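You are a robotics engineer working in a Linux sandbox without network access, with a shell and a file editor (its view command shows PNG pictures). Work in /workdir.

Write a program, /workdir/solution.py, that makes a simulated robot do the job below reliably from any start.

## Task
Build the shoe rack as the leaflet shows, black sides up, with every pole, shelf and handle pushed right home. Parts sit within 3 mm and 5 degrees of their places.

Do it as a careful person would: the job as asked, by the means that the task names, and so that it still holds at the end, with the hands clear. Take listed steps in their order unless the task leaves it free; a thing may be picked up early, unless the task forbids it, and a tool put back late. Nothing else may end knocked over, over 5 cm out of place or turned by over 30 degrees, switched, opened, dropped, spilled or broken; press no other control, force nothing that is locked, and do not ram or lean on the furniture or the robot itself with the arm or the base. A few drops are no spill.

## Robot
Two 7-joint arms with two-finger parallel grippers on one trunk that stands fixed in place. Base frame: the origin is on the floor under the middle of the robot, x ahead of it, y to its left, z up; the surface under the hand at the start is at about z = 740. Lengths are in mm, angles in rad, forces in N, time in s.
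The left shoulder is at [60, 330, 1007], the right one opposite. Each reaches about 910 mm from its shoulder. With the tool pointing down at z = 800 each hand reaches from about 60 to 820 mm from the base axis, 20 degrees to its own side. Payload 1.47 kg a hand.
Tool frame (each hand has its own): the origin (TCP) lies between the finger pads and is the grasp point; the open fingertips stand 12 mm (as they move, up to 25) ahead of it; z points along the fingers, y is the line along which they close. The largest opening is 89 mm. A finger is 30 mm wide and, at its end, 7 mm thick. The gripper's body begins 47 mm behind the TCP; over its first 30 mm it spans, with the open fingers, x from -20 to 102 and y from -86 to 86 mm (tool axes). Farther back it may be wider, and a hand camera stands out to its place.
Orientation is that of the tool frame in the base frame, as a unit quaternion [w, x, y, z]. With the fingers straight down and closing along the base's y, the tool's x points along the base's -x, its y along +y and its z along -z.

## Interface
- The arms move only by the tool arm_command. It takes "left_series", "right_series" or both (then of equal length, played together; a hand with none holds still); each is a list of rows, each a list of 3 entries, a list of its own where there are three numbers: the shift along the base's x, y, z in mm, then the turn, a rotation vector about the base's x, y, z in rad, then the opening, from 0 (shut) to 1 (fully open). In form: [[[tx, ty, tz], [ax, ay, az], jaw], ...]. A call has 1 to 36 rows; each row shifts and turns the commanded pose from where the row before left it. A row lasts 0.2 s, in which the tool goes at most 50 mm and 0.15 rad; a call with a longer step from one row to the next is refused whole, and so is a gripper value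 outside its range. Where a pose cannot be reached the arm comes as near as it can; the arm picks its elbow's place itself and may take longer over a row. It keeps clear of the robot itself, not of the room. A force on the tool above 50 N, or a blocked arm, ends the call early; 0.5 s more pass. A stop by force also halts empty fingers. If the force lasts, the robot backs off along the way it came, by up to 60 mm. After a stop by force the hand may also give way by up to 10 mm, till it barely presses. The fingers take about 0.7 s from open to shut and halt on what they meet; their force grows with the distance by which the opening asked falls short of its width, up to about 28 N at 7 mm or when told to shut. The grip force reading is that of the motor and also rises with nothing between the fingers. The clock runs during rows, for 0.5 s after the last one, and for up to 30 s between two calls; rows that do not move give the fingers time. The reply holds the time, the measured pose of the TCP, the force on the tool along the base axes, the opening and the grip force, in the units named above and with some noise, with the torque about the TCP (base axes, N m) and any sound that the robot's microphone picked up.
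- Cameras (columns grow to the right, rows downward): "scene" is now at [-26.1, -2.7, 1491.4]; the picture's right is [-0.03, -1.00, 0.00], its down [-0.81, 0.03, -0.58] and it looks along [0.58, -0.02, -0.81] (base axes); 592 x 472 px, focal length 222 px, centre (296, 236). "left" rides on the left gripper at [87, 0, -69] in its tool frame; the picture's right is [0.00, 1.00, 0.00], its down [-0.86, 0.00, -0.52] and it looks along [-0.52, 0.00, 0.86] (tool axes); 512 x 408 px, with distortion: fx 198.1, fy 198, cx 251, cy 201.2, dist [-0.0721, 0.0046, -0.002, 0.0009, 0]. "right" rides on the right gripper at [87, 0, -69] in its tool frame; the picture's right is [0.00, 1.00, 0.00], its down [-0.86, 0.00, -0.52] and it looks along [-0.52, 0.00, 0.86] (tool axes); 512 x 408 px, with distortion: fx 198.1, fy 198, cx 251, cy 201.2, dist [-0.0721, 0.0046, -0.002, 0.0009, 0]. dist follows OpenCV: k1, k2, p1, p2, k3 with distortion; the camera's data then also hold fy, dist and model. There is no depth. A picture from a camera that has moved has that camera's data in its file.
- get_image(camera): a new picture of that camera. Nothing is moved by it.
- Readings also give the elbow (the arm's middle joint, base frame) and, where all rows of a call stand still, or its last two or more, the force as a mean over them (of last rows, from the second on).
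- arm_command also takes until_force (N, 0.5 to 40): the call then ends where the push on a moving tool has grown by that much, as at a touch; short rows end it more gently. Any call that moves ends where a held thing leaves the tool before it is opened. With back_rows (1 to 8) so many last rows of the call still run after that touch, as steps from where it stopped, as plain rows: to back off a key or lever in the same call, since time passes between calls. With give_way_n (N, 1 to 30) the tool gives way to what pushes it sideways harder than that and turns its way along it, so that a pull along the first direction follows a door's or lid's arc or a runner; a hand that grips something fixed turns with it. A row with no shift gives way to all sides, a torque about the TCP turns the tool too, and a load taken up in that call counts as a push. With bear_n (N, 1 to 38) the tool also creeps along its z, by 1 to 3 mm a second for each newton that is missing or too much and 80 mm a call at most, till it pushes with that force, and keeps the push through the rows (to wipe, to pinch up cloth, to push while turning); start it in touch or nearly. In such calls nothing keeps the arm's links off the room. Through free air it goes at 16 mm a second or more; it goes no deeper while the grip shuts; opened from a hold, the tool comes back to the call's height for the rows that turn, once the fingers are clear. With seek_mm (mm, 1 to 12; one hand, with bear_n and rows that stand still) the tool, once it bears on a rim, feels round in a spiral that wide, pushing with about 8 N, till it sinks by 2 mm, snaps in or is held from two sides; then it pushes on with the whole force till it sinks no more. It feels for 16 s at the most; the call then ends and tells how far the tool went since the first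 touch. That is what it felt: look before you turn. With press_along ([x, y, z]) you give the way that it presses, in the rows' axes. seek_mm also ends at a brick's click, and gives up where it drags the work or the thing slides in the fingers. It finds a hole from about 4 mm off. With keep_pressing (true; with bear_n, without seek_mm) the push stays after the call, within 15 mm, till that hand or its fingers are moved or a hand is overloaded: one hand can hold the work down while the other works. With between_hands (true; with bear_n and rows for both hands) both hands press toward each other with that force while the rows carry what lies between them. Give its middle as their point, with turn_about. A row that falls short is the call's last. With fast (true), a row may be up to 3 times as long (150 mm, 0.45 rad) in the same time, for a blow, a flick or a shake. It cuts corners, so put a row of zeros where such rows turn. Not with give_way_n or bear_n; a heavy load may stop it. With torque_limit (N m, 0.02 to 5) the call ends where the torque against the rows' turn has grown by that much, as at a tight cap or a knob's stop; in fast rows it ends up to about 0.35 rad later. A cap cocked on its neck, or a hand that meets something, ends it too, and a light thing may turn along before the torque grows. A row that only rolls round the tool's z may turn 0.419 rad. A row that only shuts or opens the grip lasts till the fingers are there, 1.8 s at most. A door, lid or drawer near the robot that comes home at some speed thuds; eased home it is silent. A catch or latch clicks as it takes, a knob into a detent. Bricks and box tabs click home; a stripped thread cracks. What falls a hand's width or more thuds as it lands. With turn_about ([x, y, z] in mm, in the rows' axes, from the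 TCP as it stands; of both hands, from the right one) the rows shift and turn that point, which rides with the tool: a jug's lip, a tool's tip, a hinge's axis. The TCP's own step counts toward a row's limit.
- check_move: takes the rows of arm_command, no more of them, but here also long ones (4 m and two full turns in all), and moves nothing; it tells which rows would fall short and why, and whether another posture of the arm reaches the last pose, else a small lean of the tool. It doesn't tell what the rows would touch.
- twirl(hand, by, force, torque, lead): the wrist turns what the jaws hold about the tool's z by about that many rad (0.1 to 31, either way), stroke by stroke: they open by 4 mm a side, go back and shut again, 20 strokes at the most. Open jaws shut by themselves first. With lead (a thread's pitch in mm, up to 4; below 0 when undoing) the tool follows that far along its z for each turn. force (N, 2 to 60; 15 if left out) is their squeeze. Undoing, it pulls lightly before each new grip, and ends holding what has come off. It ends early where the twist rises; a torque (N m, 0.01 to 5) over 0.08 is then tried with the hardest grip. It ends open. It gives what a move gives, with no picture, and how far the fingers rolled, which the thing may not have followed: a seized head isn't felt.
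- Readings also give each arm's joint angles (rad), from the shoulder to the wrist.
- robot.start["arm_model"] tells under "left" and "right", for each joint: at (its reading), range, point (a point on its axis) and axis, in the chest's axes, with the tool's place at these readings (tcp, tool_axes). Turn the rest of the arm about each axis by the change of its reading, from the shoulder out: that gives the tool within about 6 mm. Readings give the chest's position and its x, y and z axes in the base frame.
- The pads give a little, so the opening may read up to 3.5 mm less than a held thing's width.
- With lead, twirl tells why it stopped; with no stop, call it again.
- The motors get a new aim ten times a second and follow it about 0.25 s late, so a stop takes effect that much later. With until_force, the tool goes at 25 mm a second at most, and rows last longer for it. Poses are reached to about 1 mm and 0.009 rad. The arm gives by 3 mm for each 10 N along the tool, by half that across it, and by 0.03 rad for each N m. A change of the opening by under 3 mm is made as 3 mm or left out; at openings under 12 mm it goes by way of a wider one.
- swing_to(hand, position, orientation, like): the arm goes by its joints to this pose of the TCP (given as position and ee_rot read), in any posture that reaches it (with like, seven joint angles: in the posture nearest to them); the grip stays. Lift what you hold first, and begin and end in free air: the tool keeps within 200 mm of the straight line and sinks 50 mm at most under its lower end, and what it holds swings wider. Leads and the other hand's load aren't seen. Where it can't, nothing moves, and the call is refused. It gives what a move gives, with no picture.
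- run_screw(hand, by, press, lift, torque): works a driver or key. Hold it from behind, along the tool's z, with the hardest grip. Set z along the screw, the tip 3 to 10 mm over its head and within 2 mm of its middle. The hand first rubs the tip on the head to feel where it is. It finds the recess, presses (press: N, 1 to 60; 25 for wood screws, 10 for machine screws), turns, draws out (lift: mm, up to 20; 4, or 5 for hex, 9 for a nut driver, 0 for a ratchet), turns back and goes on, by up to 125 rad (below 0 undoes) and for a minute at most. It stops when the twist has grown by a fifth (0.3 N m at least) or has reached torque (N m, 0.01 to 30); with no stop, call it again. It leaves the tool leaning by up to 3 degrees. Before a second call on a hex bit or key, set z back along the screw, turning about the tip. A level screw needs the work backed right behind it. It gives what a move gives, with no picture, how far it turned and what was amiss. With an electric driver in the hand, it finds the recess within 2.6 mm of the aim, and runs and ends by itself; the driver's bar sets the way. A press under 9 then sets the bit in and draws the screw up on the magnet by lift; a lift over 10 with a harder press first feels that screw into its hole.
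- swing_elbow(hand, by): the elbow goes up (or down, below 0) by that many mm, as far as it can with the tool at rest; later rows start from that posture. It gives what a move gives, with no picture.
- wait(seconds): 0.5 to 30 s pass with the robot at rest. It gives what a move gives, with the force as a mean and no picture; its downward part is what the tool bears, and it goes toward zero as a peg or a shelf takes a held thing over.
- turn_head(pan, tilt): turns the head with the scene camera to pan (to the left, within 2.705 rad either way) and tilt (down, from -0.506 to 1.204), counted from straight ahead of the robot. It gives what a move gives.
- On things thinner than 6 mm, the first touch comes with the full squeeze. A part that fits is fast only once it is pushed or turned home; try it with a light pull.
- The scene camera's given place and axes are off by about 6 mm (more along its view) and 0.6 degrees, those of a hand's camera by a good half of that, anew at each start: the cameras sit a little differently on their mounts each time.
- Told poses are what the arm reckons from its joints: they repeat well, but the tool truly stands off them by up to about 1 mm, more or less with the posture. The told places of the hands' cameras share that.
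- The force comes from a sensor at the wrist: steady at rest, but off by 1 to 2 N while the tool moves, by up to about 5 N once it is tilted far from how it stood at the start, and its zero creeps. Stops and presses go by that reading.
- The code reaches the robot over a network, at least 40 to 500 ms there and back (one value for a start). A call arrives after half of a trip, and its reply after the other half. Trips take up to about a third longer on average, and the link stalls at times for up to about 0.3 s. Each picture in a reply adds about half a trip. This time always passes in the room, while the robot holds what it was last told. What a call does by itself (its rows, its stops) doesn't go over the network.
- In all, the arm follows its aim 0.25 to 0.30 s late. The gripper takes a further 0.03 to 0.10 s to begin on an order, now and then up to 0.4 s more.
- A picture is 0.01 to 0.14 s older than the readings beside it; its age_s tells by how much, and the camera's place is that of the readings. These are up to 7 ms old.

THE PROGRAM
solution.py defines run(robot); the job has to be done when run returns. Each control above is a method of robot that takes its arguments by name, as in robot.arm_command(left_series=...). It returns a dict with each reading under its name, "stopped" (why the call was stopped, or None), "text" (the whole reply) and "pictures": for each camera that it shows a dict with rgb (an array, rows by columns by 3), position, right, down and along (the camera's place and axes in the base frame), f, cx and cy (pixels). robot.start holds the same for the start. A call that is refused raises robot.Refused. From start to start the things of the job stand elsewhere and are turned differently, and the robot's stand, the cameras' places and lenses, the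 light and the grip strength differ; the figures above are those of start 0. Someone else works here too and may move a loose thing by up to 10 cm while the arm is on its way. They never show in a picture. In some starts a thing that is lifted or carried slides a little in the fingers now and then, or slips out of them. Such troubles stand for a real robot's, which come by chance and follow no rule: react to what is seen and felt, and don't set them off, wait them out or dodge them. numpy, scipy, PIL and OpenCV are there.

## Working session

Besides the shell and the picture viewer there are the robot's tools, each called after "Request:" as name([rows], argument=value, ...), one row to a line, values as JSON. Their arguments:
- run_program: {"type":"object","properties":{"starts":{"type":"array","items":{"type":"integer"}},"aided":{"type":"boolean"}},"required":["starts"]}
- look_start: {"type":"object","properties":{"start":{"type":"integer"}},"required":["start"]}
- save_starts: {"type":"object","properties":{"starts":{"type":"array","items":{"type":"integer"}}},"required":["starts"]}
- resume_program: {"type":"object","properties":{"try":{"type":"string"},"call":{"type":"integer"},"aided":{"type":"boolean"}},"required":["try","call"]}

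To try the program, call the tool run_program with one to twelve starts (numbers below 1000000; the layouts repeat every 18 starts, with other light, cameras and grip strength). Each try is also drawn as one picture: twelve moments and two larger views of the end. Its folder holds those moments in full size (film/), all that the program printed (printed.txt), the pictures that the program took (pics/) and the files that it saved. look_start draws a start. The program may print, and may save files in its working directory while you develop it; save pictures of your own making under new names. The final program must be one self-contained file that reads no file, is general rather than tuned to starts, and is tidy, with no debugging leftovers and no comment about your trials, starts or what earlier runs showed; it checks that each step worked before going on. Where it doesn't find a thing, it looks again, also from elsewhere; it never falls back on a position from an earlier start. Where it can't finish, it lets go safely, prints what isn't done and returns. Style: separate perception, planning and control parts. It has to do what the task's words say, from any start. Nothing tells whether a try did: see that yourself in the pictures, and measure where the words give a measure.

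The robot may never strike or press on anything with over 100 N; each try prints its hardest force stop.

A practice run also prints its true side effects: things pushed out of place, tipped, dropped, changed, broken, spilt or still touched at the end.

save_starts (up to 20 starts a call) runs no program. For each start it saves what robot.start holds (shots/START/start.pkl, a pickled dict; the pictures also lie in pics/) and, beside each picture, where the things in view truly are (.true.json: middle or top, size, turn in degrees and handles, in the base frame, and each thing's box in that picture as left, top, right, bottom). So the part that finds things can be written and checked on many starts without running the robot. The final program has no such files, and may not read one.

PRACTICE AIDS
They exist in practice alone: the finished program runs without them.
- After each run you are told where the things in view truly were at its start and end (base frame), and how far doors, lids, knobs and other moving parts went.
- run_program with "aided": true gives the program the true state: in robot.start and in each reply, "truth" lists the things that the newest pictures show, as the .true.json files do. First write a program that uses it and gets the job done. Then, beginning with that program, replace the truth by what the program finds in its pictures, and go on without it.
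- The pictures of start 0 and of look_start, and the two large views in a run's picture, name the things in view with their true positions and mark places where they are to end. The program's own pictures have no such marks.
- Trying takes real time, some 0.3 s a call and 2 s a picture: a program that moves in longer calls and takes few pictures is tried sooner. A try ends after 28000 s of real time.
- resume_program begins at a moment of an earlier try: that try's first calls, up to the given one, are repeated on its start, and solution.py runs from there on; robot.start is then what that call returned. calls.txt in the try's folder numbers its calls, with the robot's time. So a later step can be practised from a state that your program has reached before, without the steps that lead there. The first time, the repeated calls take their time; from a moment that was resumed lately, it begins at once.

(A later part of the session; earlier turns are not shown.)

```bash
cd /workdir; sed -n 420,440p src/b_see.py; cat src/c_plan.py src/d_move.py
```

```text
    """Takes pictures. A hand camera's pose is the hand's pose with the camera's mount on it."""

    def __init__(self, robot, tools):
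        self.robot = robot
        self.head = np.array(robot.start["head pan, tilt"])
        self.mount = {hand: inverse(tools[hand]) @ View.told_pose(robot.start["pictures"][hand]) for hand in HANDS}

    def overview(self, pan=0.0, tilt=0.0):
        """A picture from the head, turned by this much from how it stood at the start."""
        aim = np.add(self.robot.start["head pan, tilt"], (pan, tilt))
        if np.abs(aim - self.head).max() > 0.01:
            self.robot.turn_head(pan=float(aim[0]), tilt=float(np.clip(aim[1], -0.5, 1.2)))
            self.head = aim
        return View(self.robot.get_image(camera="scene")["pictures"]["scene"])

    def from_hand(self, hand, tool, opening):
        view = View(self.robot.get_image(camera=hand)["pictures"][hand], tool @ self.mount[hand])
        view.hide_gripper(tool, opening)
        return view


# ======================================================================================
# Planning
# ======================================================================================

UPPER_ARM, FOREARM = 297.7, 351.1
WRIST_BACK, WRIST_ASIDE = 247.0, 76.0
EASY_STRETCH, FAIR_STRETCH, FULL_STRETCH = 600.0, 615.0, 636.0   # from the shoulder to the wrist
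EASY_FOLD, FULL_FOLD = 128.0, 108.0
CAMERA_IN_TOOL = np.array([87.0, 0.0, -69.0])


class Layout:
    """Where the parts are believed to be, and what of the rack stands."""

    def __init__(self):
        self.rack = None          # pose of the base shelf
        self.block = self.leaflet = None
        self.full_holes = list(range(8))
        self.spare_shelves, self.stands, self.spare_handles = {}, {}, {}
        self.full_slots = {hand: [-1, 1] for hand in HANDS}
        self.top_level = 0
        self.rack_poles, self.rack_panels, self.rack_handles = [], [], []

    def fence_off_leaflet(self):
        """The leaflet leans back from behind the left spare shelf, to the left of the block."""
        to_rack = inverse(self.rack)
        behind = place(to_rack @ self.spare_shelves["left"], [corner(*signs) for signs in CORNERS])[:, 0].max()
        beside = place(to_rack @ self.block, (0, BLOCK_SIZE[1] / 2, 0))[1]
        self.leaflet = self.rack @ shift(behind + 15, beside + 20 + LEAFLET_SIZE[1] / 2, 0) @ turn(LEAFLET_LEAN * LEFT)

    def shelf(self, storey):
        return self.rack @ shift(0, 0, storey * TIER)

    def socket(self, storey, signs):
        return place(self.shelf(storey), corner(*signs))

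    def open_sockets(self, storey):
        return [signs for signs in CORNERS if (storey, signs) not in self.rack_poles and signs[1] not in self.rack_handles]

    def pole_top(self, storey, signs):
        return self.socket(storey, signs) + (POLE_LENGTH - SOCKET_DEPTH) * UP

    def rack_end(self, storey, side):
        """The pose midway between the mouths of the two sockets at one end of a shelf."""
        return self.shelf(storey) @ shift(0, side * HALF_LENGTH, SHELF_HEIGHT)

    def topmost_at(self, side):
        """What stands on this end of the top shelf, apart from poles."""
        return "handle" if side in self.rack_handles else "panel" if (self.top_level, side) in self.rack_panels else None

    def hole_floor(self, hole):
        return place(self.block, hole_in_block(hole, BLOCK_FLOOR))

    def empty_holes(self):
        return [hole for hole in range(8) if hole not in self.full_holes]

    def slot(self, hand, slot):
        """The pose of the middle of a panel's top edge; slot 1 is the one further from the rack."""
        return self.stands[hand] @ shift(0, slot * SIDE[hand] * PANEL_PITCH / 2, STAND_SIZE[2] + PANEL_HEIGHT)

    def boxes(self):
        """Everything that is in the way, by name: the pose of its foot's middle, and its size."""
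        pole = (2 * POLE_RADIUS + 4, 2 * POLE_RADIUS + 4, POLE_LENGTH)
        shelf = (2 * HALF_SPAN + 17, 2 * HALF_LENGTH + 17, SHELF_HEIGHT)
        panel = (2 * (HALF_SPAN + SLEEVE_RADIUS), 2 * SLEEVE_RADIUS, PANEL_HEIGHT)
        boxes = {"table": (shift(600, 0, TABLE_Z - 40), (860, 1800, 40))}
        if self.rack is None:
            return boxes
        boxes["block"] = (self.block, BLOCK_SIZE)
        boxes["leaflet"] = (self.leaflet, LEAFLET_SIZE)
        boxes.update({("hole", hole): (shift(self.hole_floor(hole)), pole) for hole in self.full_holes})
        boxes.update({("spare", hand): (pose, shelf) for hand, pose in self.spare_shelves.items()})
        for hand, slots in self.full_slots.items():
            boxes.update({("slot", hand, slot): (self.slot(hand, slot) @ shift(-PANEL_HEIGHT * UP), panel) for slot in slots})
        boxes.update({("shelf", storey): (self.shelf(storey), shelf) for storey in range(self.top_level + 1)})
        for storey, signs in self.rack_poles:
            boxes["pole", storey, signs] = (shift(self.pole_top(storey, signs) - POLE_LENGTH * UP), pole)
        boxes.update({("panel", storey, side): (self.rack_end(storey, side), panel) for storey, side in self.rack_panels})
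        boxes.update({("handle", side): (self.rack_end(2, side), panel[:2] + (62,)) for side in self.rack_handles})
        return boxes


def tool_pose(tcp, heading, tilt):
    """Fingers down, the camera toward heading; with tilt the fingers lean that way too."""
    ahead = np.array([np.cos(heading), np.sin(heading), 0])
    return frame(tcp, np.sin(tilt) * ahead - np.cos(tilt) * UP, np.cos(tilt) * ahead + np.sin(tilt) * UP)


def viewing_pose(target, heading, tilt, distance, off_axis=22 * DEG):
    """The tool pose from which the hand's camera sees target, that far off the fingers' direction."""
    sight = CAMERA_IN_TOOL + distance * np.array([-np.sin(off_axis), 0, np.cos(off_axis)])
    return tool_pose(target, heading, tilt) @ shift(-sight)


def stages(start, route, most_turn=0.7):
    """Cuts a route into parts, none of which turns the hand by much more than most_turn."""
    stage, turned = [], 0.0
    for goal in route:
        angle = np.linalg.norm(difference(start, goal)[1])
        count = int(angle / most_turn) + 1
        for k in range(count):
            if stage and turned + angle / count > most_turn:
                yield stage
                stage, turned = [], 0.0
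            stage.append(blend(start, goal, (k + 1) / count))
            turned += angle / count
        start = goal
    yield stage


def tilts_near(liked, least, most):
    """Tilts between two limits in degrees, each with a cost that grows away from the liked one."""
    return {tilt * DEG: abs(tilt - liked) / 2.5 for tilt in range(least, most + 1, 5)}


def hand_balls(opening):
    """Balls (x, y, z, radius) in the tool frame that cover the gripper and its camera."""
    tip, gap = fingertip_reach(opening), opening / 2
    balls = [(92, 0, -80, 20), (60, 0, -106, 10), (0, 0, -195, 41), (0, 0, -247, 48), (0, 0, -68, 25)]
    for s in (1, -1):
        balls += [(x, s * (gap + 3.5), tip - 5, 5) for x in (-10, 10)]
        balls += [(x, s * (gap + 6), tip - 22, 8) for x in (-8, 8)]
        balls += [(0, s * (gap + 9), tip - 42, 14), (0, s * (gap + 26), -48, 14), (0, s * (46 + 0.6 * gap), -52, 13)]
        balls += [(-43, s * 8, z, 15) for z in (-86, -106)]
        balls += [(0, s * 27, -70, 26), (0, s * 20, -110, 32), (0, s * 10, -150, 39)]
    return np.array(balls, float)


def rod_balls(a, b, radius):
    points = spaced(a, b, max(2 * radius, 20))
    return np.column_stack([points, np.full(len(points), radius)])


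class Planner:
    """Chooses among hand poses and ways by how well the arm reaches and keeps clear."""

    def __init__(self, robot, layout):
        self.layout = layout
        chest = np.array(robot.start["chest position"])
        self.shoulder = {hand: chest + robot.start["arm_model"][hand]["point"][0] for hand in HANDS}

    def bearing(self, hand, point):
        """The direction from the shoulder to a point, seen from above."""
        offset = point - self.shoulder[hand]
        return np.arctan2(offset[1], offset[0])

    def wrists(self, hand, poses):
        along = poses[..., :3, 2]
        back = poses[..., :3, 3] - WRIST_BACK * along
        home = self.shoulder[hand] - back
        return back + WRIST_ASIDE * unit(home - along * np.sum(home * along, axis=-1, keepdims=True))

    def stretch(self, hand, poses):
        return np.linalg.norm(self.wrists(hand, poses) - self.shoulder[hand], axis=-1)

    def elbow_droop(self, hand, pose, elbow):
        """How far the elbow is under the highest place that it can have with the hand at this pose."""
        line = unit(self.wrists(hand, pose) - self.shoulder[hand])
        arm = elbow - self.shoulder[hand]
        bulge = arm - line * (arm @ line)
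        return np.linalg.norm(bulge) * np.hypot(line[0], line[1]) - bulge[2]

    def balls(self, hand, poses, opening, load=None):
        """For each pose, balls that cover the hand, what it holds, the wrist and the forearm."""
        local = hand_balls(opening) if load is None else np.vstack([hand_balls(opening), load])
        centres = np.einsum("nij,kj->nki", poses[:, :3, :3], local[:, :3]) + poses[:, None, :3, 3]
        wrists = self.wrists(hand, poses)
        home = unit(self.shoulder[hand] - wrists)
        rise = unit(UP - home * home[:, 2:])
        span = self.stretch(hand, poses)[:, None]
        angle = np.arccos(np.clip((FOREARM ** 2 + span ** 2 - UPPER_ARM ** 2) / (2 * FOREARM * span), -1, 1)) + 0.15
        lengths = np.array([0, 60, 120, 180, 240, 300])[None, :, None]
        arm = wrists[:, None] + lengths * (np.cos(angle) * home + np.sin(angle) * rise)[:, None]
        return np.concatenate([centres, arm], axis=1), np.concatenate([local[:, 3], [56, 50, 48, 48, 52, 56]])

    def gaps(self, hand, poses, opening, load=None, ignore=()):
        """For each pose, the least distance between the arm with its load and anything else."""
        centres, radii = self.balls(hand, poses, opening, load)
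        least = np.full(len(poses), np.inf)
        for name, (foot, size) in self.layout.boxes().items():
            if name not in ignore:
                outside = np.abs(place(inverse(foot @ shift(0, 0, size[2] / 2)), centres)) - np.divide(size, 2)
                distance = np.linalg.norm(np.maximum(outside, 0), axis=-1) + np.minimum(outside.max(axis=-1), 0)
                least = np.minimum(least, (distance - radii).min(axis=1))
        return least

    def strain(self, hand, path, opening, load=None, ignore=(), margin=25.0):
        """What speaks against a path: coming near things, and stretching or folding the arm far."""
        poses = [path[0]]
        for start, end in zip(path, path[1:]):
            offset, rotation = difference(start, end)
            count = int(max(np.linalg.norm(offset) / 25, np.linalg.norm(rotation) / 0.12)) + 1
            poses += [blend(start, end, (k + 1) / count) for k in range(count)]
        poses = np.array(poses)
        gaps, stretch = self.gaps(hand, poses, opening, load, ignore), self.stretch(hand, poses)
        crowding = np.sum(np.maximum(margin - gaps, 0) ** 2) / margin + 100 * max(4 - gaps.min(), 0)
        effort = max(stretch.max() - EASY_STRETCH, EASY_FOLD - stretch.min(), 0)
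        excess = max(stretch.max() - FULL_STRETCH, FULL_FOLD - stretch.min(), 0)
        return crowding + effort ** 2 / 30 + 100 * excess

    def within_reach(self, hand, pose, most_tilt=0):
        """The pose, tilted by up to most_tilt degrees and then drawn toward the shoulder, as far as the arm needs."""
        home = unit((self.shoulder[hand] - origin_of(pose)) * (1, 1, 0))
        for _ in range(most_tilt // 5):
            if self.stretch(hand, pose) > FAIR_STRETCH:
                pose = turn(5 * DEG * np.cross(UP, home), origin_of(pose)) @ pose
        for _ in range(3):
            pose = shift(home * max(self.stretch(hand, pose) - FAIR_STRETCH, 0)) @ pose
        return pose

    def route(self, hand, start, goal, opening, load=None, ignore=()):
        """Poses that lead from start to goal: straight, or up and over."""
        routes = [[goal]]
        for rise, most_tilt in itertools.product((0, 40, 80, 130, 180, 240), (0, 30)):
            height = max(start[2, 3], goal[2, 3]) + rise
            over = [self.within_reach(hand, shift((height - pose[2, 3]) * UP) @ pose, most_tilt) for pose in (start, goal)]
            routes.append(over + [goal])

        def cost(route):
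            length = np.linalg.norm(np.diff([origin_of(pose) for pose in [start] + route], axis=0), axis=1).sum()
            return length / 10 + self.strain(hand, [start] + route, opening, load, ignore, margin=45.0)

        return min(routes, key=cost)

    def best_stance(self, hand, point, path_for, opening, manners, ignore=(), swings=(0, -15, 15, -30, 30, -50, 50, -75, 75)):
        """The heading and manner for working at a point; path_for gives the poses that they lead to.

        manners holds the choices other than the heading, such as tilts, each with what speaks against it.
        """
        def cost(stance):
            swing, manner = stance
            path = path_for(self.bearing(hand, point) + swing * DEG, manner)
            return abs(swing) / 5 + manners[manner] + self.strain(hand, path, opening, None, ignore)

        swing, manner = min(itertools.product(swings, manners), key=cost)
        return self.bearing(hand, point) + swing * DEG, manner

    def best_hold(self, hand, holds, paths, opening, ignore=()):
        """Of the hand's poses on a part, in order of liking, the one that suits the part's paths best."""
        def cost(index):
            return 2 * index + sum(self.strain(hand, [pose @ holds[index] for pose in path], opening, None, ignore)
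                                   for path in paths)

        return holds[min(range(len(holds)), key=cost)]

    def rest(self, hand):
        """A pose off to the hand's side, clear of the rack and of the other arm."""
        y = SIDE[hand] * 400.0 if self.layout.rack is None else self.layout.rack[1, 3] + SIDE[hand] * 440.0
        tcp = np.array([300.0, y, 1180.0])
        return tool_pose(tcp, self.bearing(hand, tcp), 0)


# ======================================================================================
# Control
# ======================================================================================

FULL_OPENING = 89.0
MAX_ROWS = 36


class Load:
    """A part in a hand."""

    def __init__(self, tool, part, rods, source, width):
        self.taken_at = tool                   # the hand's pose when it gripped
        self.pose = inverse(tool) @ part       # the part's pose in the tool frame
        self.rods = rods                       # (start, end, radius) of rods that cover it, in its own frame
        self.source = source                   # its name in the layout
        self.width = width                     # the opening read when it is held

    def balls(self):
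        return np.vstack([rod_balls(*place(self.pose, [a, b]), radius) for a, b, radius in self.rods])


class Arms:
    """Moves the hands. Rows count from the commanded pose, so that pose is tracked as the aim."""

    def __init__(self, robot):
        self.robot = robot
        self.reading = robot.start
        self.aim = {hand: self.pose(hand) for hand in HANDS}
        self.jaw = {hand: 1.0 for hand in HANDS}
        self.load = {hand: None for hand in HANDS}

    def pose(self, hand):
        w, x, y, z = self.reading[hand + "_ee_rot"]
        return shift(self.reading[hand + "_position"]) @ turn(Rotation.from_quat([x, y, z, w]).as_rotvec())

    def force(self, hand):
        return np.array(self.reading[hand + "_contact_force"], float)

    def opening(self, hand):
        return self.reading[hand + "_opening"]

    def elbow(self, hand):
        return np.array(self.reading[hand + "_elbow"], float)

    def is_twisted(self, hand):
        """Whether the upper arm has rolled far round, which it may when it passes through the upright."""
        return abs(self.reading[hand + "_joint angles"][2]) > 0.7

    def send(self, hand, rows, **options):
        """Plays rows. Returns False if they were cut short, and raises if a part was lost."""
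        for first in range(0, len(rows), MAX_ROWS):
            self.reading = self.robot.arm_command(**{hand + "_series": rows[first:first + MAX_ROWS]}, **options)
            cut_short = self.reading["stopped"] or "out of reach" in self.reading["text"]
            if cut_short:
                self.aim[hand] = self.pose(hand)
            self.check_loads()
            if cut_short:
                return False
        return True

    def check_loads(self):
        for hand, load in self.load.items():
            if load and self.opening(hand) < load.width / 2:
                self.load[hand] = None
                raise Slip(f"the part slipped out of the {hand} hand")

    def follow(self, hand, path, stride=40.0, twist=0.13, **options):
        """Goes through poses in straight lines, at stride mm a row. Returns False if stopped."""
        rows = []
        for goal in path:
            offset, rotation = difference(self.aim[hand], goal)
            count = int(max(np.linalg.norm(offset) / stride, np.linalg.norm(rotation) / twist)) + 1
            rows += [[(offset / count).tolist(), (rotation / count).tolist(), self.jaw[hand]]] * count
            if goal is not path[-1]:
                rows.append(self.still(hand))
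            self.aim[hand] = goal
        return self.send(hand, rows, **options)

    def still(self, hand):
        return [[0, 0, 0], [0, 0, 0], self.jaw[hand]]

    def travel(self, hand, path, stride=40.0, twist=0.13):
        """Goes through free air, and makes sure that the hand arrives."""
        for _ in range(3):
            self.follow(hand, path, stride, twist)
            offset, rotation = difference(self.pose(hand), path[-1])
            if self.reading["stopped"]:
                raise Mishap(f"the {hand} arm was stopped on its way: {self.reading['stopped']}")
            if np.linalg.norm(offset) < 2 and np.linalg.norm(rotation) < 0.015:
                return
            self.aim[hand], path = self.pose(hand), path[-1:]
        if np.linalg.norm(offset) > 6:
            raise Mishap(f"the {hand} arm did not get to where it was sent")

    def move_by(self, hand, offset, stride=15.0, **options):
        return self.follow(hand, [shift(offset) @ self.aim[hand]], stride, **options)

    def align(self, hand, goal, points, tolerance=0.4):
        """Corrects the hand until these points of the tool frame are where goal would put them."""
        points = np.atleast_2d(points)
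        for _ in range(4):
            placed, wanted = place(self.pose(hand), points), place(goal, points)
            if np.linalg.norm(placed - wanted, axis=1).max() < tolerance:
                return
            rotation = difference(self.pose(hand), goal)[1] * (len(points) > 1)
            fix = shift(np.mean(wanted - placed, axis=0)) @ turn(rotation, placed.mean(axis=0))
            self.follow(hand, [fix @ self.aim[hand]], 10.0)

    def grip(self, hand, opening):
        """Sets the opening in mm (0 grips firmly), and returns the opening read."""
        self.jaw[hand] = min(opening / FULL_OPENING, 1.0)
        self.send(hand, [self.still(hand)] * 3)
        return self.opening(hand)

    def take(self, hand, part, rods, source, widths):
        """Grips a part. Returns whether the opening is one of those that fit it."""
        width = self.grip(hand, 0)
        if widths[0] < width < widths[1]:
            self.load[hand] = Load(self.pose(hand), part, rods, source, width)
        return self.load[hand] is not None

    def release(self, hand, opening):
        self.load[hand] = None
        self.grip(hand, opening)

    def touch(self, hand, offset, force=3.0, stride=2.0):
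        """Moves by offset till the hand meets something. Returns whether it did."""
        return not self.move_by(hand, offset, stride, until_force=force)

    def press(self, hand, point, force, lowest, free_force):
        """Pushes a point of the tool frame straight down, till the force or the height is reached.

        The arm gives sideways under load, which is made up for at each step. Returns the point's
        height at the end; the push stays on.
        """
        start = self.pose(hand)
        for _ in range(20):
            pose = self.pose(hand)
            spot, push = place(pose, point), self.force(hand)[2] - free_force[2]
            if push > force - 3 or spot[2] < lowest + 0.3:
                break
            sink = np.clip((force - push) / 2.8, 1, 8)
            drift = (place(start, point) - spot) * (1, 1, 0)
            fix = shift(drift - sink * UP) @ turn(difference(pose, start)[1], spot)
            if not self.follow(hand, [fix @ self.aim[hand]], 3.0):
                break
        return place(self.pose(hand), point)[2]

    def ease_off(self, hand):
        self.follow(hand, [self.pose(hand)], 6.0)

    def steady_force(self, hand):
        self.send(hand, [self.still(hand)] * 4)
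        return self.force(hand)

    def is_held_back(self, hand, free_force, drag=1.4):
        """Tries what the hand holds with a light pull upward, and goes back down."""
        start, held_back = self.aim[hand], False
        for rise in (4, 7, 10):
            if not held_back:
                self.follow(hand, [shift(rise * UP) @ start], 2.0)
                held_back = free_force[2] - self.steady_force(hand)[2] > drag
        self.follow(hand, [start], 2.0)
        return held_back

    def swing_to(self, hand, pose, bearing):
        """Goes by the joints to a pose with the camera outward, with the elbow right above the arm."""
        x, y, z, w = Rotation.from_matrix(pose[:3, :3]).as_quat()
        upright = [-SIDE[hand] * bearing, -0.5, 0.0, 1.9, 0.0, 1.7, 0.0]
        try:
            self.reading = self.robot.swing_to(hand=hand, position=origin_of(pose).tolist(), orientation=[w, x, y, z],
                                               like=upright)
            self.aim[hand] = self.pose(hand)
        except self.robot.Refused:
            self.travel(hand, [pose])

    def raise_elbow(self, hand):
        with contextlib.suppress(self.robot.Refused):
            self.reading = self.robot.swing_elbow(hand=hand, by=250)
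```

```bash
cd /workdir; sed -n 1,330p src/e_job.py
```

```text
# ======================================================================================
# The job
# ======================================================================================

FINGERTIPS = np.array([0, 0, fingertip_reach(0)])
FINGER_HALF_WIDTH = 15.0
POLE_GRIPS = (25, 16, 8)   # how far under its top a pole may be held
FREE_DEPTH = 7.5           # how far a pole goes into a socket before it needs a push
HANDLE_FELT_TOP = 58.0     # a handle's top over its seats, as the pads feel it under a firm push
HOME = 2.0                 # how far above its seat a pressed part may be felt
TRIES = 7

POLE_RODS = [((0, 0, 5), (0, 0, POLE_LENGTH - 5), POLE_RADIUS)]
PANEL_RODS = [((-HALF_SPAN, 0, -z), (HALF_SPAN, 0, -z), 10) for z in (10, 60, 110)]
SHELF_RODS = [(corner(x, 1, 23), corner(x, -1, 23), 23) for x in (-0.9, 0, 0.9)]
HANDLE_RODS = [((x, HALF_SPAN, 0), (x, -HALF_SPAN, 0), 9) for x in (-8, 22, HANDLE_HEIGHT)]


class Builder:
    """Builds the rack in the leaflet's order. Each hand serves its own end of the rack.

    A step goes on from whatever state it finds, so after a mishap it is simply called again.
    """

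    def __init__(self, robot):
        self.arms = Arms(robot)
        self.cameras = Cameras(robot, self.arms.aim)
        self.layout = Layout()
        self.planner = Planner(robot, self.layout)
        self.at_rest = {hand: False for hand in HANDS}
        self.mishaps = self.misses = 0     # in the step at hand

    def steps(self):
        """The steps as (name, method, arguments)."""
        steps = [("finding the parts", self.survey, ())]
        steps += [(f"checking the {hand} camera", self.calibrate, (hand,)) for hand in HANDS]
        for storey in (0, 1):
            for hand, x_sign in itertools.product(HANDS, (-1, 1)):
                name = f"{'front' if x_sign < 0 else 'rear'} {hand} pole on shelf {storey + 1}"
                steps.append((name, self.fit_pole, (hand, storey, (x_sign, SIDE[hand]))))
            steps += [(f"{hand} panel on shelf {storey + 1}", self.fit_panel, (hand, storey)) for hand in HANDS[::-1]]
            steps.append((f"shelf {storey + 2}", self.fit_shelf, (HANDS[storey], storey + 1)))
        return steps + [(f"{hand} handle", self.fit_handle, (hand,)) for hand in HANDS]

    def build(self):
        """Does the steps, and leaves the hands empty and clear. Returns the names of the steps not done."""
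        steps = self.steps()
        while steps and self.attempt(*steps[0]):
            del steps[0]
        for hand in HANDS:
            self.attempt(f"clearing the {hand} hand", self.withdraw, (hand,))
        return [name for name, _, _ in steps]

    def attempt(self, name, method, arguments):
        self.mishaps = self.misses = 0
        while self.mishaps < TRIES:
            try:
                method(*arguments)
                return True
            except (Mishap, self.arms.robot.Refused) as trouble:
                self.mishaps += 1
                self.misses += isinstance(trouble, Miss)
                print(f"{name}: {trouble}")
        return False

    def aim_off(self):
        """How far along the rack to aim beside where it is seen: nothing, unless a part has missed twice."""
        return 0.0 if self.misses < 2 else 3.0 * (-1) ** self.misses

    # ---- getting about ----

    def look(self, hand):
        return self.cameras.from_hand(hand, self.arms.pose(hand), self.arms.opening(hand))

    def go(self, hand, goal, ignore=(), stride=40.0):
        load, balls = self.arms.load[hand], None
        if load:
            ignore, balls = [*ignore, load.source], load.balls()
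        route = self.planner.route(hand, self.arms.aim[hand], goal, self.arms.opening(hand), balls, ignore)
        self.at_rest[hand] = False
        for stage in stages(self.arms.aim[hand], route):
            self.arms.travel(hand, stage, stride)
            for _ in range(2):
                if self.planner.elbow_droop(hand, stage[-1], self.arms.elbow(hand)) > 15:
                    self.arms.raise_elbow(hand)

    def rest(self, hand):
        if not self.at_rest[hand]:
            pose = self.planner.rest(hand)
            self.go(hand, pose)
            if self.arms.is_twisted(hand):
                self.arms.swing_to(hand, pose, self.planner.bearing(hand, origin_of(pose)))
            self.at_rest[hand] = True

    def unwind(self, hand):
        if self.arms.is_twisted(hand):
            self.rest(hand)

    def make_ready(self, hand):
        """Gets ready for work with one hand, with the other one out of the way."""
        self.rest(OTHER[hand])
        self.unwind(hand)

    def put_back(self, hand):
        """Sets what the hand holds down where it was taken from."""
        load = self.arms.load[hand]
        self.go(hand, shift(135 * UP) @ load.taken_at, stride=20.0)
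        self.arms.touch(hand, -140 * UP, 3.0, 4.5)
        self.arms.release(hand, load.width + 8)
        self.arms.move_by(hand, 70 * UP)

    def withdraw(self, hand):
        if self.arms.load[hand]:
            self.put_back(hand)
        self.rest(hand)

    # ---- finding things ----

    def survey(self):
        for hand in HANDS:
            pose = self.planner.rest(hand)
            self.arms.swing_to(hand, pose, self.planner.bearing(hand, origin_of(pose)))
        for pan, tilt in ((0, 0), (0.25, 0.1), (-0.25, 0.1)):
            if self.find_parts(self.cameras.overview(pan, tilt)):
                self.layout.fence_off_leaflet()
                return
        self.layout.rack = None
        raise Mishap("not all parts were found")

    def find_parts(self, view):
        """Enters in the layout roughly where the parts are. Returns whether all showed clearly."""
        layout, scores = self.layout, []

        def find(outline, guess, reach, yaw_reach, contrast):
            pose, score = find_on_table(view, outline, guess, reach, yaw_reach * DEG, 8, contrast)
            scores.append(score)
            return pose

        layout.rack = find(cloth_outline, level((500, 0, TABLE_Z), 0), (160, 240), 25, 0.12)
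        layout.block = find(block_outline, layout.rack @ shift(240, 0, 0), (120, 200), 35, 0.3)
        for hand, side in SIDE.items():
            layout.stands[hand] = find(stand_outline, layout.rack @ shift(60, side * 300, 0), (200, 100), 25, 0.3)
            beyond = layout.rack @ shift(60, side * 500, 0) @ turn(side * 90 * DEG * UP)
            layout.spare_shelves[hand] = find(cloth_outline, beyond, (140, 220), 25, 0.12)
            layout.spare_handles[hand] = layout.rack @ shift(-220, side * 135, COLLAR_RADIUS)
        return min(scores) > 0.2

    def calibrate(self, hand):
        """Finds how the hand's camera sits, from views of the base shelf's sockets."""
        self.make_ready(hand)
        self.arms.grip(hand, 0)
        layout, sightings = self.layout, []
        for swing, tilt, distance, inward in ((0, 20, 330, 130), (80, 5, 270, 0), (-80, 5, 270, 60),
                                              (-30, 35, 270, 30), (10, 0, 250, 0)):
            target = place(layout.rack_end(0, SIDE[hand]), (0, -SIDE[hand] * inward, 0))
            heading = self.planner.bearing(hand, target) + SIDE[hand] * swing * DEG
            self.go(hand, viewing_pose(target, heading, tilt * DEG, distance))
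            view = self.look(hand)
            found = find_shelf(view, layout.rack)
            if found:
                layout.rack, sockets = found
                sightings += [(view.pose, signs, unit((spot - view.eye) @ view.pose[:3, :3])) for signs, spot in sockets.items()]
        if len(sightings) < 8:
            raise Mishap("too few sockets of the base shelf were seen")
        step, rack, misfit = solve_mount(sightings, layout.rack)
        if misfit > 1.0:
            raise Mishap("the views of the base shelf do not agree")
        layout.rack, self.cameras.mount[hand] = rack, nudge(self.cameras.mount[hand], step)
        self.sight_block(hand)
        layout.stands[hand] = self.sight_fixture(hand, "panel stand", find_stand, layout.stands[hand])

    def sight_fixture(self, hand, name, finder, guess):
        """Finds a wooden fixture from right above it, or else from other sides."""
        target = origin_of(guess) + 30 * UP
        for swing, tilt, distance in ((0, 20, 320), (-25, 30, 350), (25, 25, 350)):
            heading = (yaw_of(guess) + self.planner.bearing(hand, target)) / 2 + swing * DEG
            self.go(hand, self.planner.within_reach(hand, viewing_pose(target, heading, tilt * DEG, distance, 14 * DEG)))
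            pose = finder(self.look(hand), guess)
            if pose is not None:
                return pose
        raise Mishap(f"the {name} was not found")

    def sight_block(self, hand):
        finder = functools.partial(find_block, full_holes=self.layout.full_holes)
        self.layout.block = self.sight_fixture(hand, "block", finder, self.layout.block)

    def track_rack(self, hand):
        """Finds the rack again by its top shelf, most exactly at the hand's end. Returns how far it had moved."""
        layout, view, side = self.layout, self.look(hand), SIDE[hand]
        before = layout.shelf(layout.top_level)
        pose, _ = find_shelf_outline(view, before)
        pose, support = find_rack_end(view, pose, side, layout.topmost_at(side))
        if support < 0.6:
            raise Mishap("the rack was not found")
        layout.rack = pose @ shift(-layout.top_level * TIER * UP)
        return np.linalg.norm(difference(before, pose)[0])

    def sight_rack(self, hand):
        self.watch_end(hand, self.layout.top_level)
        self.track_rack(hand)

    def sight_sockets(self, hand, storey, wanted):
        """Finds open sockets of the rack's top shelf, and with them the rack. Returns them by corner."""
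        layout, view = self.layout, self.look(hand)
        sockets = find_sockets(view, layout.shelf(storey), 10, layout.open_sockets(storey))
        if not set(wanted) <= set(sockets):
            self.sight_rack(hand)
            raise Mishap("the socket was not where it was expected")
        layout.rack = settle_on_sockets(view, layout.shelf(storey), sockets) @ shift(-storey * TIER * UP)
        return sockets

    # ---- pressing ----

    @contextlib.contextmanager
    def pressing(self, hand, top, dome, ignore, force):
        """Keeps the shut fingertips pressed on a spot that is at top once its part is home.

        dome is the spot's radius, or 0 where it is flat. Gives how far above home the spot is felt.
        """
        arms = self.arms
        if arms.jaw[hand] > 0:
            arms.grip(hand, 0)
        contact = FINGERTIPS if dome else FINGERTIPS - FINGER_HALF_WIDTH * AHEAD

        def approach(heading, tilt):
            touching = tool_pose(top - dome * UP, heading, tilt) @ shift(-contact - dome * UP)
            return [shift(rise * UP) @ touching for rise in (22, 0)]

        tilts = tilts_near(5, 5, 30)
        hover, home = approach(*self.planner.best_stance(hand, top, approach, 0, tilts, ignore, swings=(0, -30, 30)))
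        self.go(hand, hover, ignore)
        arms.align(hand, hover, contact, 1.0)
        free, wanted = arms.force(hand), place(home, contact)[2]
        arms.touch(hand, -28 * UP, 3.0, 2.5)
        left_over = arms.press(hand, contact, force, wanted - 8, free) - wanted
        if left_over < -4:
            arms.travel(hand, [hover], 10.0)
            self.sight_rack(hand)
            raise Mishap("the part was not under the fingers that were to press it")
        try:
            yield left_over
        finally:
            arms.ease_off(hand)
            arms.travel(hand, [hover], 10.0)

    def press_home(self, hand, top, dome, ignore, force):
        with self.pressing(hand, top, dome, ignore, force) as left_over:
            return left_over

    def steadying(self, hand):
        """Holds the hand's end of the rack down, since the top sways under a push."""
        layout, side = self.layout, SIDE[hand]
        height = HANDLE_FELT_TOP if side in layout.rack_handles else END_BAR_TOP - SHELF_HEIGHT
        return self.pressing(hand, place(layout.rack_end(2, side), height * UP), 0, [("shelf", 2), ("handle", side)], 18.0)

    # ---- poles ----

    def fit_pole(self, hand, storey, signs):
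        self.make_ready(hand)
        if (storey, signs) not in self.layout.rack_poles:
            if not self.arms.load[hand]:
                self.fetch_pole(hand, self.layout.socket(storey, signs))
            self.insert_pole(hand, storey, signs)
        top, name = self.layout.pole_top(storey, signs), ("pole", storey, signs)
        if not any(self.press_home(hand, top, POLE_RADIUS, [name], force) < HOME for force in (35.0, 45.0)):
            raise Mishap("the pole did not go home")

    def track_block(self, hand, empty_holes):
        outline = functools.partial(block_outline, empty_holes=empty_holes)
        self.layout.block, _ = fit(self.look(hand), outline, self.layout.block, (2, 2, 0, 0, 0, 0.005))

    def fetch_pole(self, hand, socket):
        """Draws a pole from the block, in a hold that also suits its socket. A pole's frame is at its lower tip."""
        layout, arms, planner = self.layout, self.arms, self.planner
        own = [hole for hole in layout.full_holes if (hole < 4) == (hand == "left")]
        hole = min(own, key=lambda hole: abs(hole - 3.5))

        def holding(tip, heading, tilt, depth):
            return tool_pose(tip + (POLE_LENGTH - depth) * UP, heading, tilt)

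        def approach(heading, hold):
            return [holding(layout.hole_floor(hole) + rise * UP, heading, *hold) for rise in (hold[1] + 35, 0)]

        holds = {(tilt, depth): cost + max(POLE_GRIPS) - depth
                 + planner.strain(hand, [holding(socket + 16 * UP, planner.bearing(hand, socket), tilt, depth)], 10)
                 for tilt, cost in tilts_near(15, 0, 35).items() for depth in POLE_GRIPS}
        stance = planner.best_stance(hand, layout.hole_floor(hole), approach, 24, holds, [("hole", hole)])
        arms.grip(hand, 24)
        self.go(hand, approach(*stance)[0])
        self.track_block(hand, layout.empty_holes())
        hover, grasp = approach(*stance)
        if arms.follow(hand, [grasp], 5.0, until_force=5.0):
            arms.align(hand, grasp, np.zeros(3), 0.7)
            arms.take(hand, level(layout.hole_floor(hole), stance[0]), POLE_RODS, ("hole", hole), (7, 12))
        load = arms.load[hand]
        if not load:
            arms.grip(hand, 24)
            arms.travel(hand, [hover], 15.0)
            self.sight_block(hand)
            raise Mishap("no pole came between the fingers")
        arms.move_by(hand, (BLOCK_SIZE[2] - BLOCK_FLOOR + 30) * UP, 6.0)
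        self.track_block(hand, layout.empty_holes() + [hole])
        tip = layout.hole_floor(hole) + (arms.pose(hand)[2, 3] - load.taken_at[2, 3]) * UP
        load.pose = inverse(arms.pose(hand)) @ level(tip, stance[0])

    def insert_pole(self, hand, storey, signs):
        layout, arms, load = self.layout, self.arms, self.arms.load[hand]
        socket, tip = layout.socket(storey, signs), origin_of(load.pose)

        def above_socket(heading, tilt):
            return [level(socket + rise * UP, heading) @ inverse(load.pose) for rise in (20, -SOCKET_DEPTH)]

        heading, _ = self.planner.best_stance(hand, socket, above_socket, 10, {0: 0}, swings=(0, -20, 20, -40, 40))
        self.go(hand, level(socket + 25 * UP, heading) @ shift(-45, 0, 0) @ inverse(load.pose))
        socket = self.sight_sockets(hand, storey, [signs])[signs]
        hover = level(socket + 16 * UP, heading) @ inverse(load.pose)
        arms.travel(hand, [hover], 15.0)
        arms.align(hand, hover, tip, 0.6)
        entered = True
        with contextlib.suppress(Slip):     # a pole that slips here lands in its socket, as pressing will show
            entered = arms.touch(hand, -29 * UP, 4.0) and place(arms.pose(hand), tip)[2] < socket[2] - FREE_DEPTH / 2
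            if entered:
                arms.touch(hand, -14 * UP, 19.0)
        if not entered:
            arms.travel(hand, [shift(10 * UP) @ hover], 10.0)
            self.feel_for_tip(hand, place(layout.shelf(storey), corner(0.4 * signs[0], 0.7 * signs[1], CLOTH_TOP)), heading)
            raise Mishap("the pole did not go into its socket")
        arms.release(hand, 26)
        layout.full_holes.remove(load.source[1])
```

```bash
cd /workdir; sed -n 330,630p src/e_job.py; cat src/f_run.py
```

```text
        layout.full_holes.remove(load.source[1])
        layout.rack_poles.append((storey, signs))
        arms.move_by(hand, (max(POLE_GRIPS) + 42) * UP)

    def feel_for_tip(self, hand, spot, heading):
        """Finds how far a pole has slid in the fingers, by touching its tip on a known spot."""
        arms, load = self.arms, self.arms.load[hand]
        hover = level(spot + 40 * UP, heading) @ inverse(load.pose)
        self.go(hand, hover)
        if arms.touch(hand, -55 * UP, 2.5, 3.0):
            load.pose = load.pose @ shift((spot - origin_of(arms.pose(hand) @ load.pose)) * UP)
        arms.travel(hand, [hover], 15.0)

    # ---- panels ----

    def fit_panel(self, hand, storey):
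        self.make_ready(hand)
        if not self.arms.load[hand]:
            self.fetch_panel(hand, storey)
        self.slide_panel_on(hand, storey)

    def fetch_panel(self, hand, storey):
        """Draws a panel off its stand. A panel's frame is in the middle of its top edge."""
        layout, arms = self.layout, self.arms
        source = ("slot", hand, min(layout.full_slots[hand]))
        start, end = layout.slot(*source[1:]), layout.rack_end(storey, SIDE[hand]) @ shift(PANEL_HEIGHT * UP)
        holds = [tool_pose((offset, 0, 3), 0, tilt * DEG) for offset in (0, -25, 25, -50) for tilt in (5, 15, 25)]
        paths = [[start, shift(130 * UP) @ start], [shift(POLE_LENGTH * UP) @ end, end]]
        hold = self.planner.best_hold(hand, holds, paths, 24, [source])
        arms.grip(hand, 40)
        for vantage, reach in ((tool_pose((-20, 0, 90), 0, 15 * DEG), 10), (tool_pose((-30, 0, 130), 0, 20 * DEG), (35, 20))):
            self.go(hand, start @ vantage)
            panel = find_panel(self.look(hand), start, reach)
            if panel is not None:
                break
        else:
            layout.stands[hand] = self.sight_fixture(hand, "panel stand", find_stand, layout.stands[hand])
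            raise Mishap("the panel was not on its stand")
        arms.grip(hand, 24)
        hover = panel @ shift(32 * UP) @ hold
        self.go(hand, hover, [source])
        if arms.follow(hand, [panel @ hold], 5.0, until_force=4.0):
            arms.align(hand, panel @ hold, np.zeros(3), 0.7)
            arms.take(hand, panel, PANEL_RODS, source, (0.7, 4))
        if not arms.load[hand]:
            arms.grip(hand, 24)
            arms.travel(hand, [hover], 15.0)
            raise Mishap("the panel did not come between the fingers")
        arms.move_by(hand, 130 * UP, 15.0)

    def slide_panel_on(self, hand, storey):
        layout, arms, load, side = self.layout, self.arms, self.arms.load[hand], SIDE[hand]
        over_poles = POLE_LENGTH - SOCKET_DEPTH + 18

        def hand_at(outward, rise):
            return layout.rack_end(storey, side) @ shift(0, side * outward, PANEL_HEIGHT + rise) @ inverse(load.pose)

        self.go(hand, hand_at(45, over_poles))
        self.track_rack(hand)
        hover = hand_at(self.aim_off(), over_poles)
        arms.travel(hand, [hover], 15.0)
        arms.align(hand, hover, place(load.pose, [(s * HALF_SPAN, 0, -PANEL_HEIGHT) for s in (1, -1)]), 1.0)
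        arms.touch(hand, -(over_poles + 4) * UP, 3.0, 4.5)
        if arms.pose(hand)[2, 3] > hand_at(0, 20)[2, 3]:
            arms.travel(hand, [hover], 15.0)
            raise Miss("the panel did not slide down the poles")
        arms.release(hand, 24)
        layout.full_slots[hand].remove(load.source[2])
        layout.rack_panels.append((storey, side))
        arms.move_by(hand, 70 * UP)

    # ---- shelves ----

    def fit_shelf(self, hand, storey):
        layout, watcher = self.layout, OTHER[hand]
        for either in HANDS:
            if not self.arms.load[either]:
                self.unwind(either)
        if layout.top_level < storey:
            self.watch_end(watcher, storey)
            if not self.arms.load[hand]:
                self.watch_end(hand, storey)
                loose = shift((SOCKET_DEPTH - FREE_DEPTH) * UP) @ layout.shelf(storey)
                if not all(self.end_is_on_poles(looker, storey, loose) for looker in HANDS):
                    self.track_rack(hand)
                    self.rest(hand)
                    self.fetch_shelf(hand, storey)
            if self.arms.load[hand]:
                self.swing_shelf_over(hand, storey)
                self.set_shelf_on(hand, storey)
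            del layout.spare_shelves[hand]
            layout.top_level = storey
        left_over = [self.press_home(presser, place(layout.shelf(storey), corner(0, SIDE[presser], END_BAR_TOP)), 0,
                                     [("shelf", storey)], 45.0) for presser in (watcher, hand, watcher, hand)]
        if max(left_over[2:]) > HOME:
            raise Mishap("the shelf did not go home")

    def watch_end(self, hand, storey, distance=260):
        """Brings the hand's camera over its end of the rack, clear of a shelf that comes to this storey.

        A handle is seen from further out, so that it shows against the cloth.
        """
        outward = 120 if SIDE[hand] in self.layout.rack_handles else -30
        target = place(self.layout.rack_end(storey, SIDE[hand]), (0, SIDE[hand] * outward, 25))

        def pose_for(heading, tilt):
            return [viewing_pose(target, heading, tilt, distance, 14 * DEG)]

        tilts = tilts_near(20, 20, 50)
        self.go(hand, pose_for(*self.planner.best_stance(hand, target, pose_for, 60, tilts, swings=(0, -20, 20)))[0])
        if not self.arms.load[hand]:
            self.arms.grip(hand, 60)

    def end_is_on_poles(self, hand, storey, guess):
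        """Whether the hand's camera sees a shelf's sockets right over the poles at its end of the rack."""
        seen, end = find_held_shelf(self.look(hand), guess, -SIDE[hand]), corner(0, SIDE[hand])
        if seen is None:
            return False
        off = place(seen, end) - place(self.layout.shelf(storey), end)
        return np.linalg.norm(off[:2]) < 4.5 and abs(off[2] - SOCKET_DEPTH / 2) < SOCKET_DEPTH

    def fetch_shelf(self, hand, storey):
        """Lifts the hand's spare shelf by its near end bar."""
        layout, arms, side, source = self.layout, self.arms, SIDE[hand], ("spare", hand)
        close, far_off = (tool_pose(corner(-0.2, y * side, z), 0, 15 * DEG) for y, z in ((1, 150), (0.5, 330)))
        for vantage in (close, far_off, close):
            self.go(hand, layout.spare_shelves[hand] @ vantage)
            found = find_shelf(self.look(hand), layout.spare_shelves[hand])
            if found:
                shelf = layout.spare_shelves[hand] = found[0]
                if all((x, side) in found[1] for x in (1, -1)):
                    break
        else:
            raise Mishap("the shelf was not found")
        # The further the fingers lean outward, the deeper they get between the bar and the cloth.
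        manners = [(lean, 0) for lean in (18, 15, 12, 9, 7)] + [(7, tilt) for tilt in range(5, 31, 5)]
        holds = [turn(-side * lean * DEG * AHEAD, corner(0, side, 30)) @ tool_pose(corner(0, side, 24), 0, -tilt * DEG)
                 @ shift(-FINGERTIPS) for lean, tilt in manners]
        hold = self.planner.best_hold(hand, holds, [[shelf], [layout.shelf(storey)]], 24, list(layout.boxes()))
        hover = shelf @ hold @ shift(-22 * UP)
        arms.grip(hand, 23)
        self.go(hand, hover, [source])
        if self.mishaps < 3 and not find_sockets(self.look(hand), shelf, 2, [(1, side), (-1, side)]):
            raise Mishap("the shelf was no longer where it had been seen")
        arms.align(hand, hover, FINGERTIPS, 0.6)
        arms.touch(hand, 30 * hover[:3, 2], 2.0)
        if place(inverse(shelf) @ arms.pose(hand), FINGERTIPS)[2] < END_BAR_TOP - 5.5:
            arms.take(hand, shelf, SHELF_RODS, source, (10.5, 19))
        if not arms.load[hand]:
            arms.grip(hand, 23)
            arms.travel(hand, [hover], 15.0)
            raise Mishap("the end bar did not come between the fingers")
        arms.move_by(hand, 40 * UP, 8.0)

    def swing_shelf_over(self, hand, storey):
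        """Brings the shelf over the poles with its far end raised. Each end of the rack counts as its own hand saw it."""
        layout, arms, load, side = self.layout, self.arms, self.arms.load[hand], SIDE[hand]
        near, far = corner(0, side), corner(0, -side)
        raised = shift((SOCKET_DEPTH + 25) * UP) @ turn(-side * 6 * DEG * AHEAD, near)
        near_end = place(layout.rack, near)
        if np.linalg.norm((place(arms.pose(hand) @ load.pose, near) - near_end)[:2]) < 30:
            return
        standby = load.taken_at @ load.pose @ raised
        lift = storey * TIER * UP - np.clip(place(standby, near)[0] - 300, 0, 50) * AHEAD
        arms.travel(hand, [shift(lift) @ standby @ inverse(load.pose)], 20.0, 0.05)
        if self.track_rack(OTHER[hand]) > 10:
            raise Mishap("the rack had moved")
        layout.rack = match_level(layout.rack, [near, far], [near_end, place(layout.rack, far)], np.ones(2))
        arms.travel(hand, [layout.shelf(storey) @ raised @ inverse(load.pose)], 20.0, 0.08)

    def sight_far_end(self, hand, storey):
        """Finds how the shelf hangs in the hand, with the other hand's camera; it backs off if it has to."""
        tool, load, side = self.arms.pose(hand), self.arms.load[hand], SIDE[hand]
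        believed = tool @ load.pose
        for distance in (None, 310, 350):
            if distance:
                self.watch_end(OTHER[hand], storey, distance)
            seen = find_held_shelf(self.look(OTHER[hand]), believed, side)
            if seen is not None:
                ends = place(believed, corner(0, side)), place(seen, corner(0, -side))
                load.pose = inverse(tool) @ shelf_between(*ends, side, believed[:3, 0])
                return
        raise Mishap("the shelf's far end was not seen")

    def set_shelf_on(self, hand, storey):
        """Lines the shelf up under the other hand's camera, and sets it on the poles."""
        layout, arms, load, side, watcher = self.layout, self.arms, self.arms.load[hand], SIDE[hand], OTHER[hand]
        near, far = corner(0, side), corner(0, -side)
        for rise in (14, 6, 5):
            self.sight_far_end(hand, storey)
            hover = layout.shelf(storey) @ shift(0, self.aim_off(), SOCKET_DEPTH + rise) @ inverse(load.pose)
            arms.follow(hand, [hover], 8.0, 0.03)
        arms.align(hand, hover, place(load.pose, [near, far]), 1.0)
        if not (arms.touch(hand, -20 * UP, 4.0) and self.end_is_on_poles(watcher, storey, arms.pose(hand) @ load.pose)):
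            arms.move_by(hand, 30 * UP, 8.0)
            raise Miss("the shelf did not settle on the poles")
        arms.touch(hand, -6 * UP, 12.0)
        self.let_go_of_shelf(hand)

    def let_go_of_shelf(self, hand):
        """Draws the fingers off the end bar. The inner one may catch on the cloth, so they then feel for the bar."""
        arms, holding, width = self.arms, self.arms.pose(hand), self.arms.load[hand].width
        for play in (5, 3, 7, 4):
            arms.follow(hand, [holding], 4.0)
            arms.release(hand, width + play)
            arms.move_by(hand, -18 * holding[:3, 2], 4.0)
            if arms.grip(hand, 0) < 3:
                break
        else:
            raise Mishap("the shelf did not come off the fingers")
        arms.move_by(hand, 20 * UP)

    # ---- handles ----

    def fit_handle(self, hand):
        layout, side = self.layout, SIDE[hand]
        self.make_ready(hand)
        if side not in layout.rack_handles:
            if not self.arms.load[hand]:
                self.rest(hand)
                self.fetch_handle(hand)
            self.sight_rack(OTHER[hand])
            with self.steadying(OTHER[hand]):
                self.insert_handle(hand)
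        tops = [place(layout.rack_end(2, side), (x, 0, HANDLE_FELT_TOP)) for x in (0, 65, -65)]
        left_over = [self.press_home(hand, top, 0, [("handle", side)], force) for top, force in zip(tops, (45, 38, 38))]
        if max(left_over[1:]) > HOME:
            raise Mishap("the handle did not go home")

    def fetch_handle(self, hand):
        """Picks up a handle by its bar, with the camera toward the leg that is to be the rear one."""
        layout, arms, side = self.layout, self.arms, SIDE[hand]
        bar = np.array([HANDLE_HEIGHT, side * 8, HANDLE_RADIUS - COLLAR_RADIUS])

        def above_bar(height, lean, tilt=0):
            return turn(-lean * DEG * LEFT, bar) @ tool_pose(bar + height * UP, side * 90 * DEG, tilt * DEG)

        arms.grip(hand, 26)
        for vantage, reach, yaw_reach in ((above_bar(150, 15, 15), (70, 90), 20), (above_bar(260, 15, 20), 160, 180)):
            self.go(hand, layout.spare_handles[hand] @ vantage)
            handle = find_handle(self.look(hand), layout.spare_handles[hand], reach, yaw_reach * DEG)
            if handle is not None:
                break
        else:
            raise Mishap("the handle was not found")
        layout.spare_handles[hand] = handle
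        holds = [above_bar(19, lean) for lean in (3, 7, 12)]
        hover = shift(35 * UP) @ handle @ self.planner.best_hold(hand, holds, [[shift(60 * UP) @ handle, handle]], 26, ["table"])
        self.go(hand, hover, ["table"])
        if self.mishaps < 3 and not shows_handle_at(self.look(hand), handle, side):
            raise Mishap("the handle was no longer where it had been seen")
        arms.align(hand, hover, FINGERTIPS, 0.7)
        arms.touch(hand, -41 * UP, 2.0, 3.0)
        if place(arms.pose(hand), FINGERTIPS)[2] < TABLE_Z + 7:
            arms.move_by(hand, 1.0 * UP)
            arms.take(hand, handle @ turn(1.3 * DEG * LEFT), HANDLE_RODS, ("spare handle", hand), (12, 17))
        if not arms.load[hand]:
            arms.grip(hand, 26)
            arms.travel(hand, [hover], 15.0)
            raise Mishap("the handle did not come between the fingers")
        arms.move_by(hand, 60 * UP, 10.0)
        beside = place(layout.rack_end(1, side), (-220, side * 90, 100))
        self.go(hand, moved_to(arms.aim[hand], beside))

    def insert_handle(self, hand):
        layout, arms, load, side = self.layout, self.arms, self.arms.load[hand], SIDE[hand]

        def hand_at(ahead, outward, rise, roll=0):
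            standing = frame((ahead, side * outward, PEG_LENGTH + rise), side * LEFT, UP)
            pose = layout.rack_end(2, side) @ standing @ inverse(load.pose)
            return turn(side * roll * DEG * layout.rack[:3, 0], origin_of(pose)) @ pose

        self.go(hand, layout.rack_end(2, side) @ tool_pose((-85, side * 75, 100), 0, 27 * DEG))
        self.sight_sockets(hand, 2, [(1, side), (-1, side)])
        self.go(hand, hand_at(-80, -100, 30, 50))
        seen = find_held_handle(self.look(hand), arms.pose(hand) @ load.pose, side)
        if seen is None:
            raise Mishap("the handle was not seen in the hand")
        load.pose = inverse(arms.pose(hand)) @ seen
        hover, pegs = hand_at(0, self.aim_off(), 4), place(load.pose, [(-PEG_LENGTH, y, 0) for y in (HALF_SPAN, -HALF_SPAN)])
        self.go(hand, hand_at(0, 0, 25))
        arms.travel(hand, [hover], 15.0)
        arms.align(hand, hover, pegs, 0.8)
        free, entered, bar = arms.steady_force(hand), True, place(load.pose, (HANDLE_HEIGHT, 0, 0))
        mouth = place(hand_at(0, 0, 0), bar)[2]
        with contextlib.suppress(Slip):     # a handle that slips here stays in its sockets, as pressing will show
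            entered = arms.press(hand, bar, 11.0, mouth - FREE_DEPTH, free) < mouth - FREE_DEPTH / 2
            if entered:
                arms.press(hand, bar, 44.0, mouth - PEG_LENGTH - 4, free)
                arms.ease_off(hand)
                entered = arms.is_held_back(hand, free)
        if not entered:
            arms.travel(hand, [hand_at(0, 0, 20)], 10.0)
            raise Miss("the handle did not go into its sockets")
        arms.release(hand, 30)
        layout.rack_handles.append(side)
        arms.move_by(hand, -60 * arms.aim[hand][:3, 2])


def run(robot):
    not_done = Builder(robot).build()
    print("Not done: " + "; ".join(not_done) + "." if not_done else "The shoe rack is built.")
```

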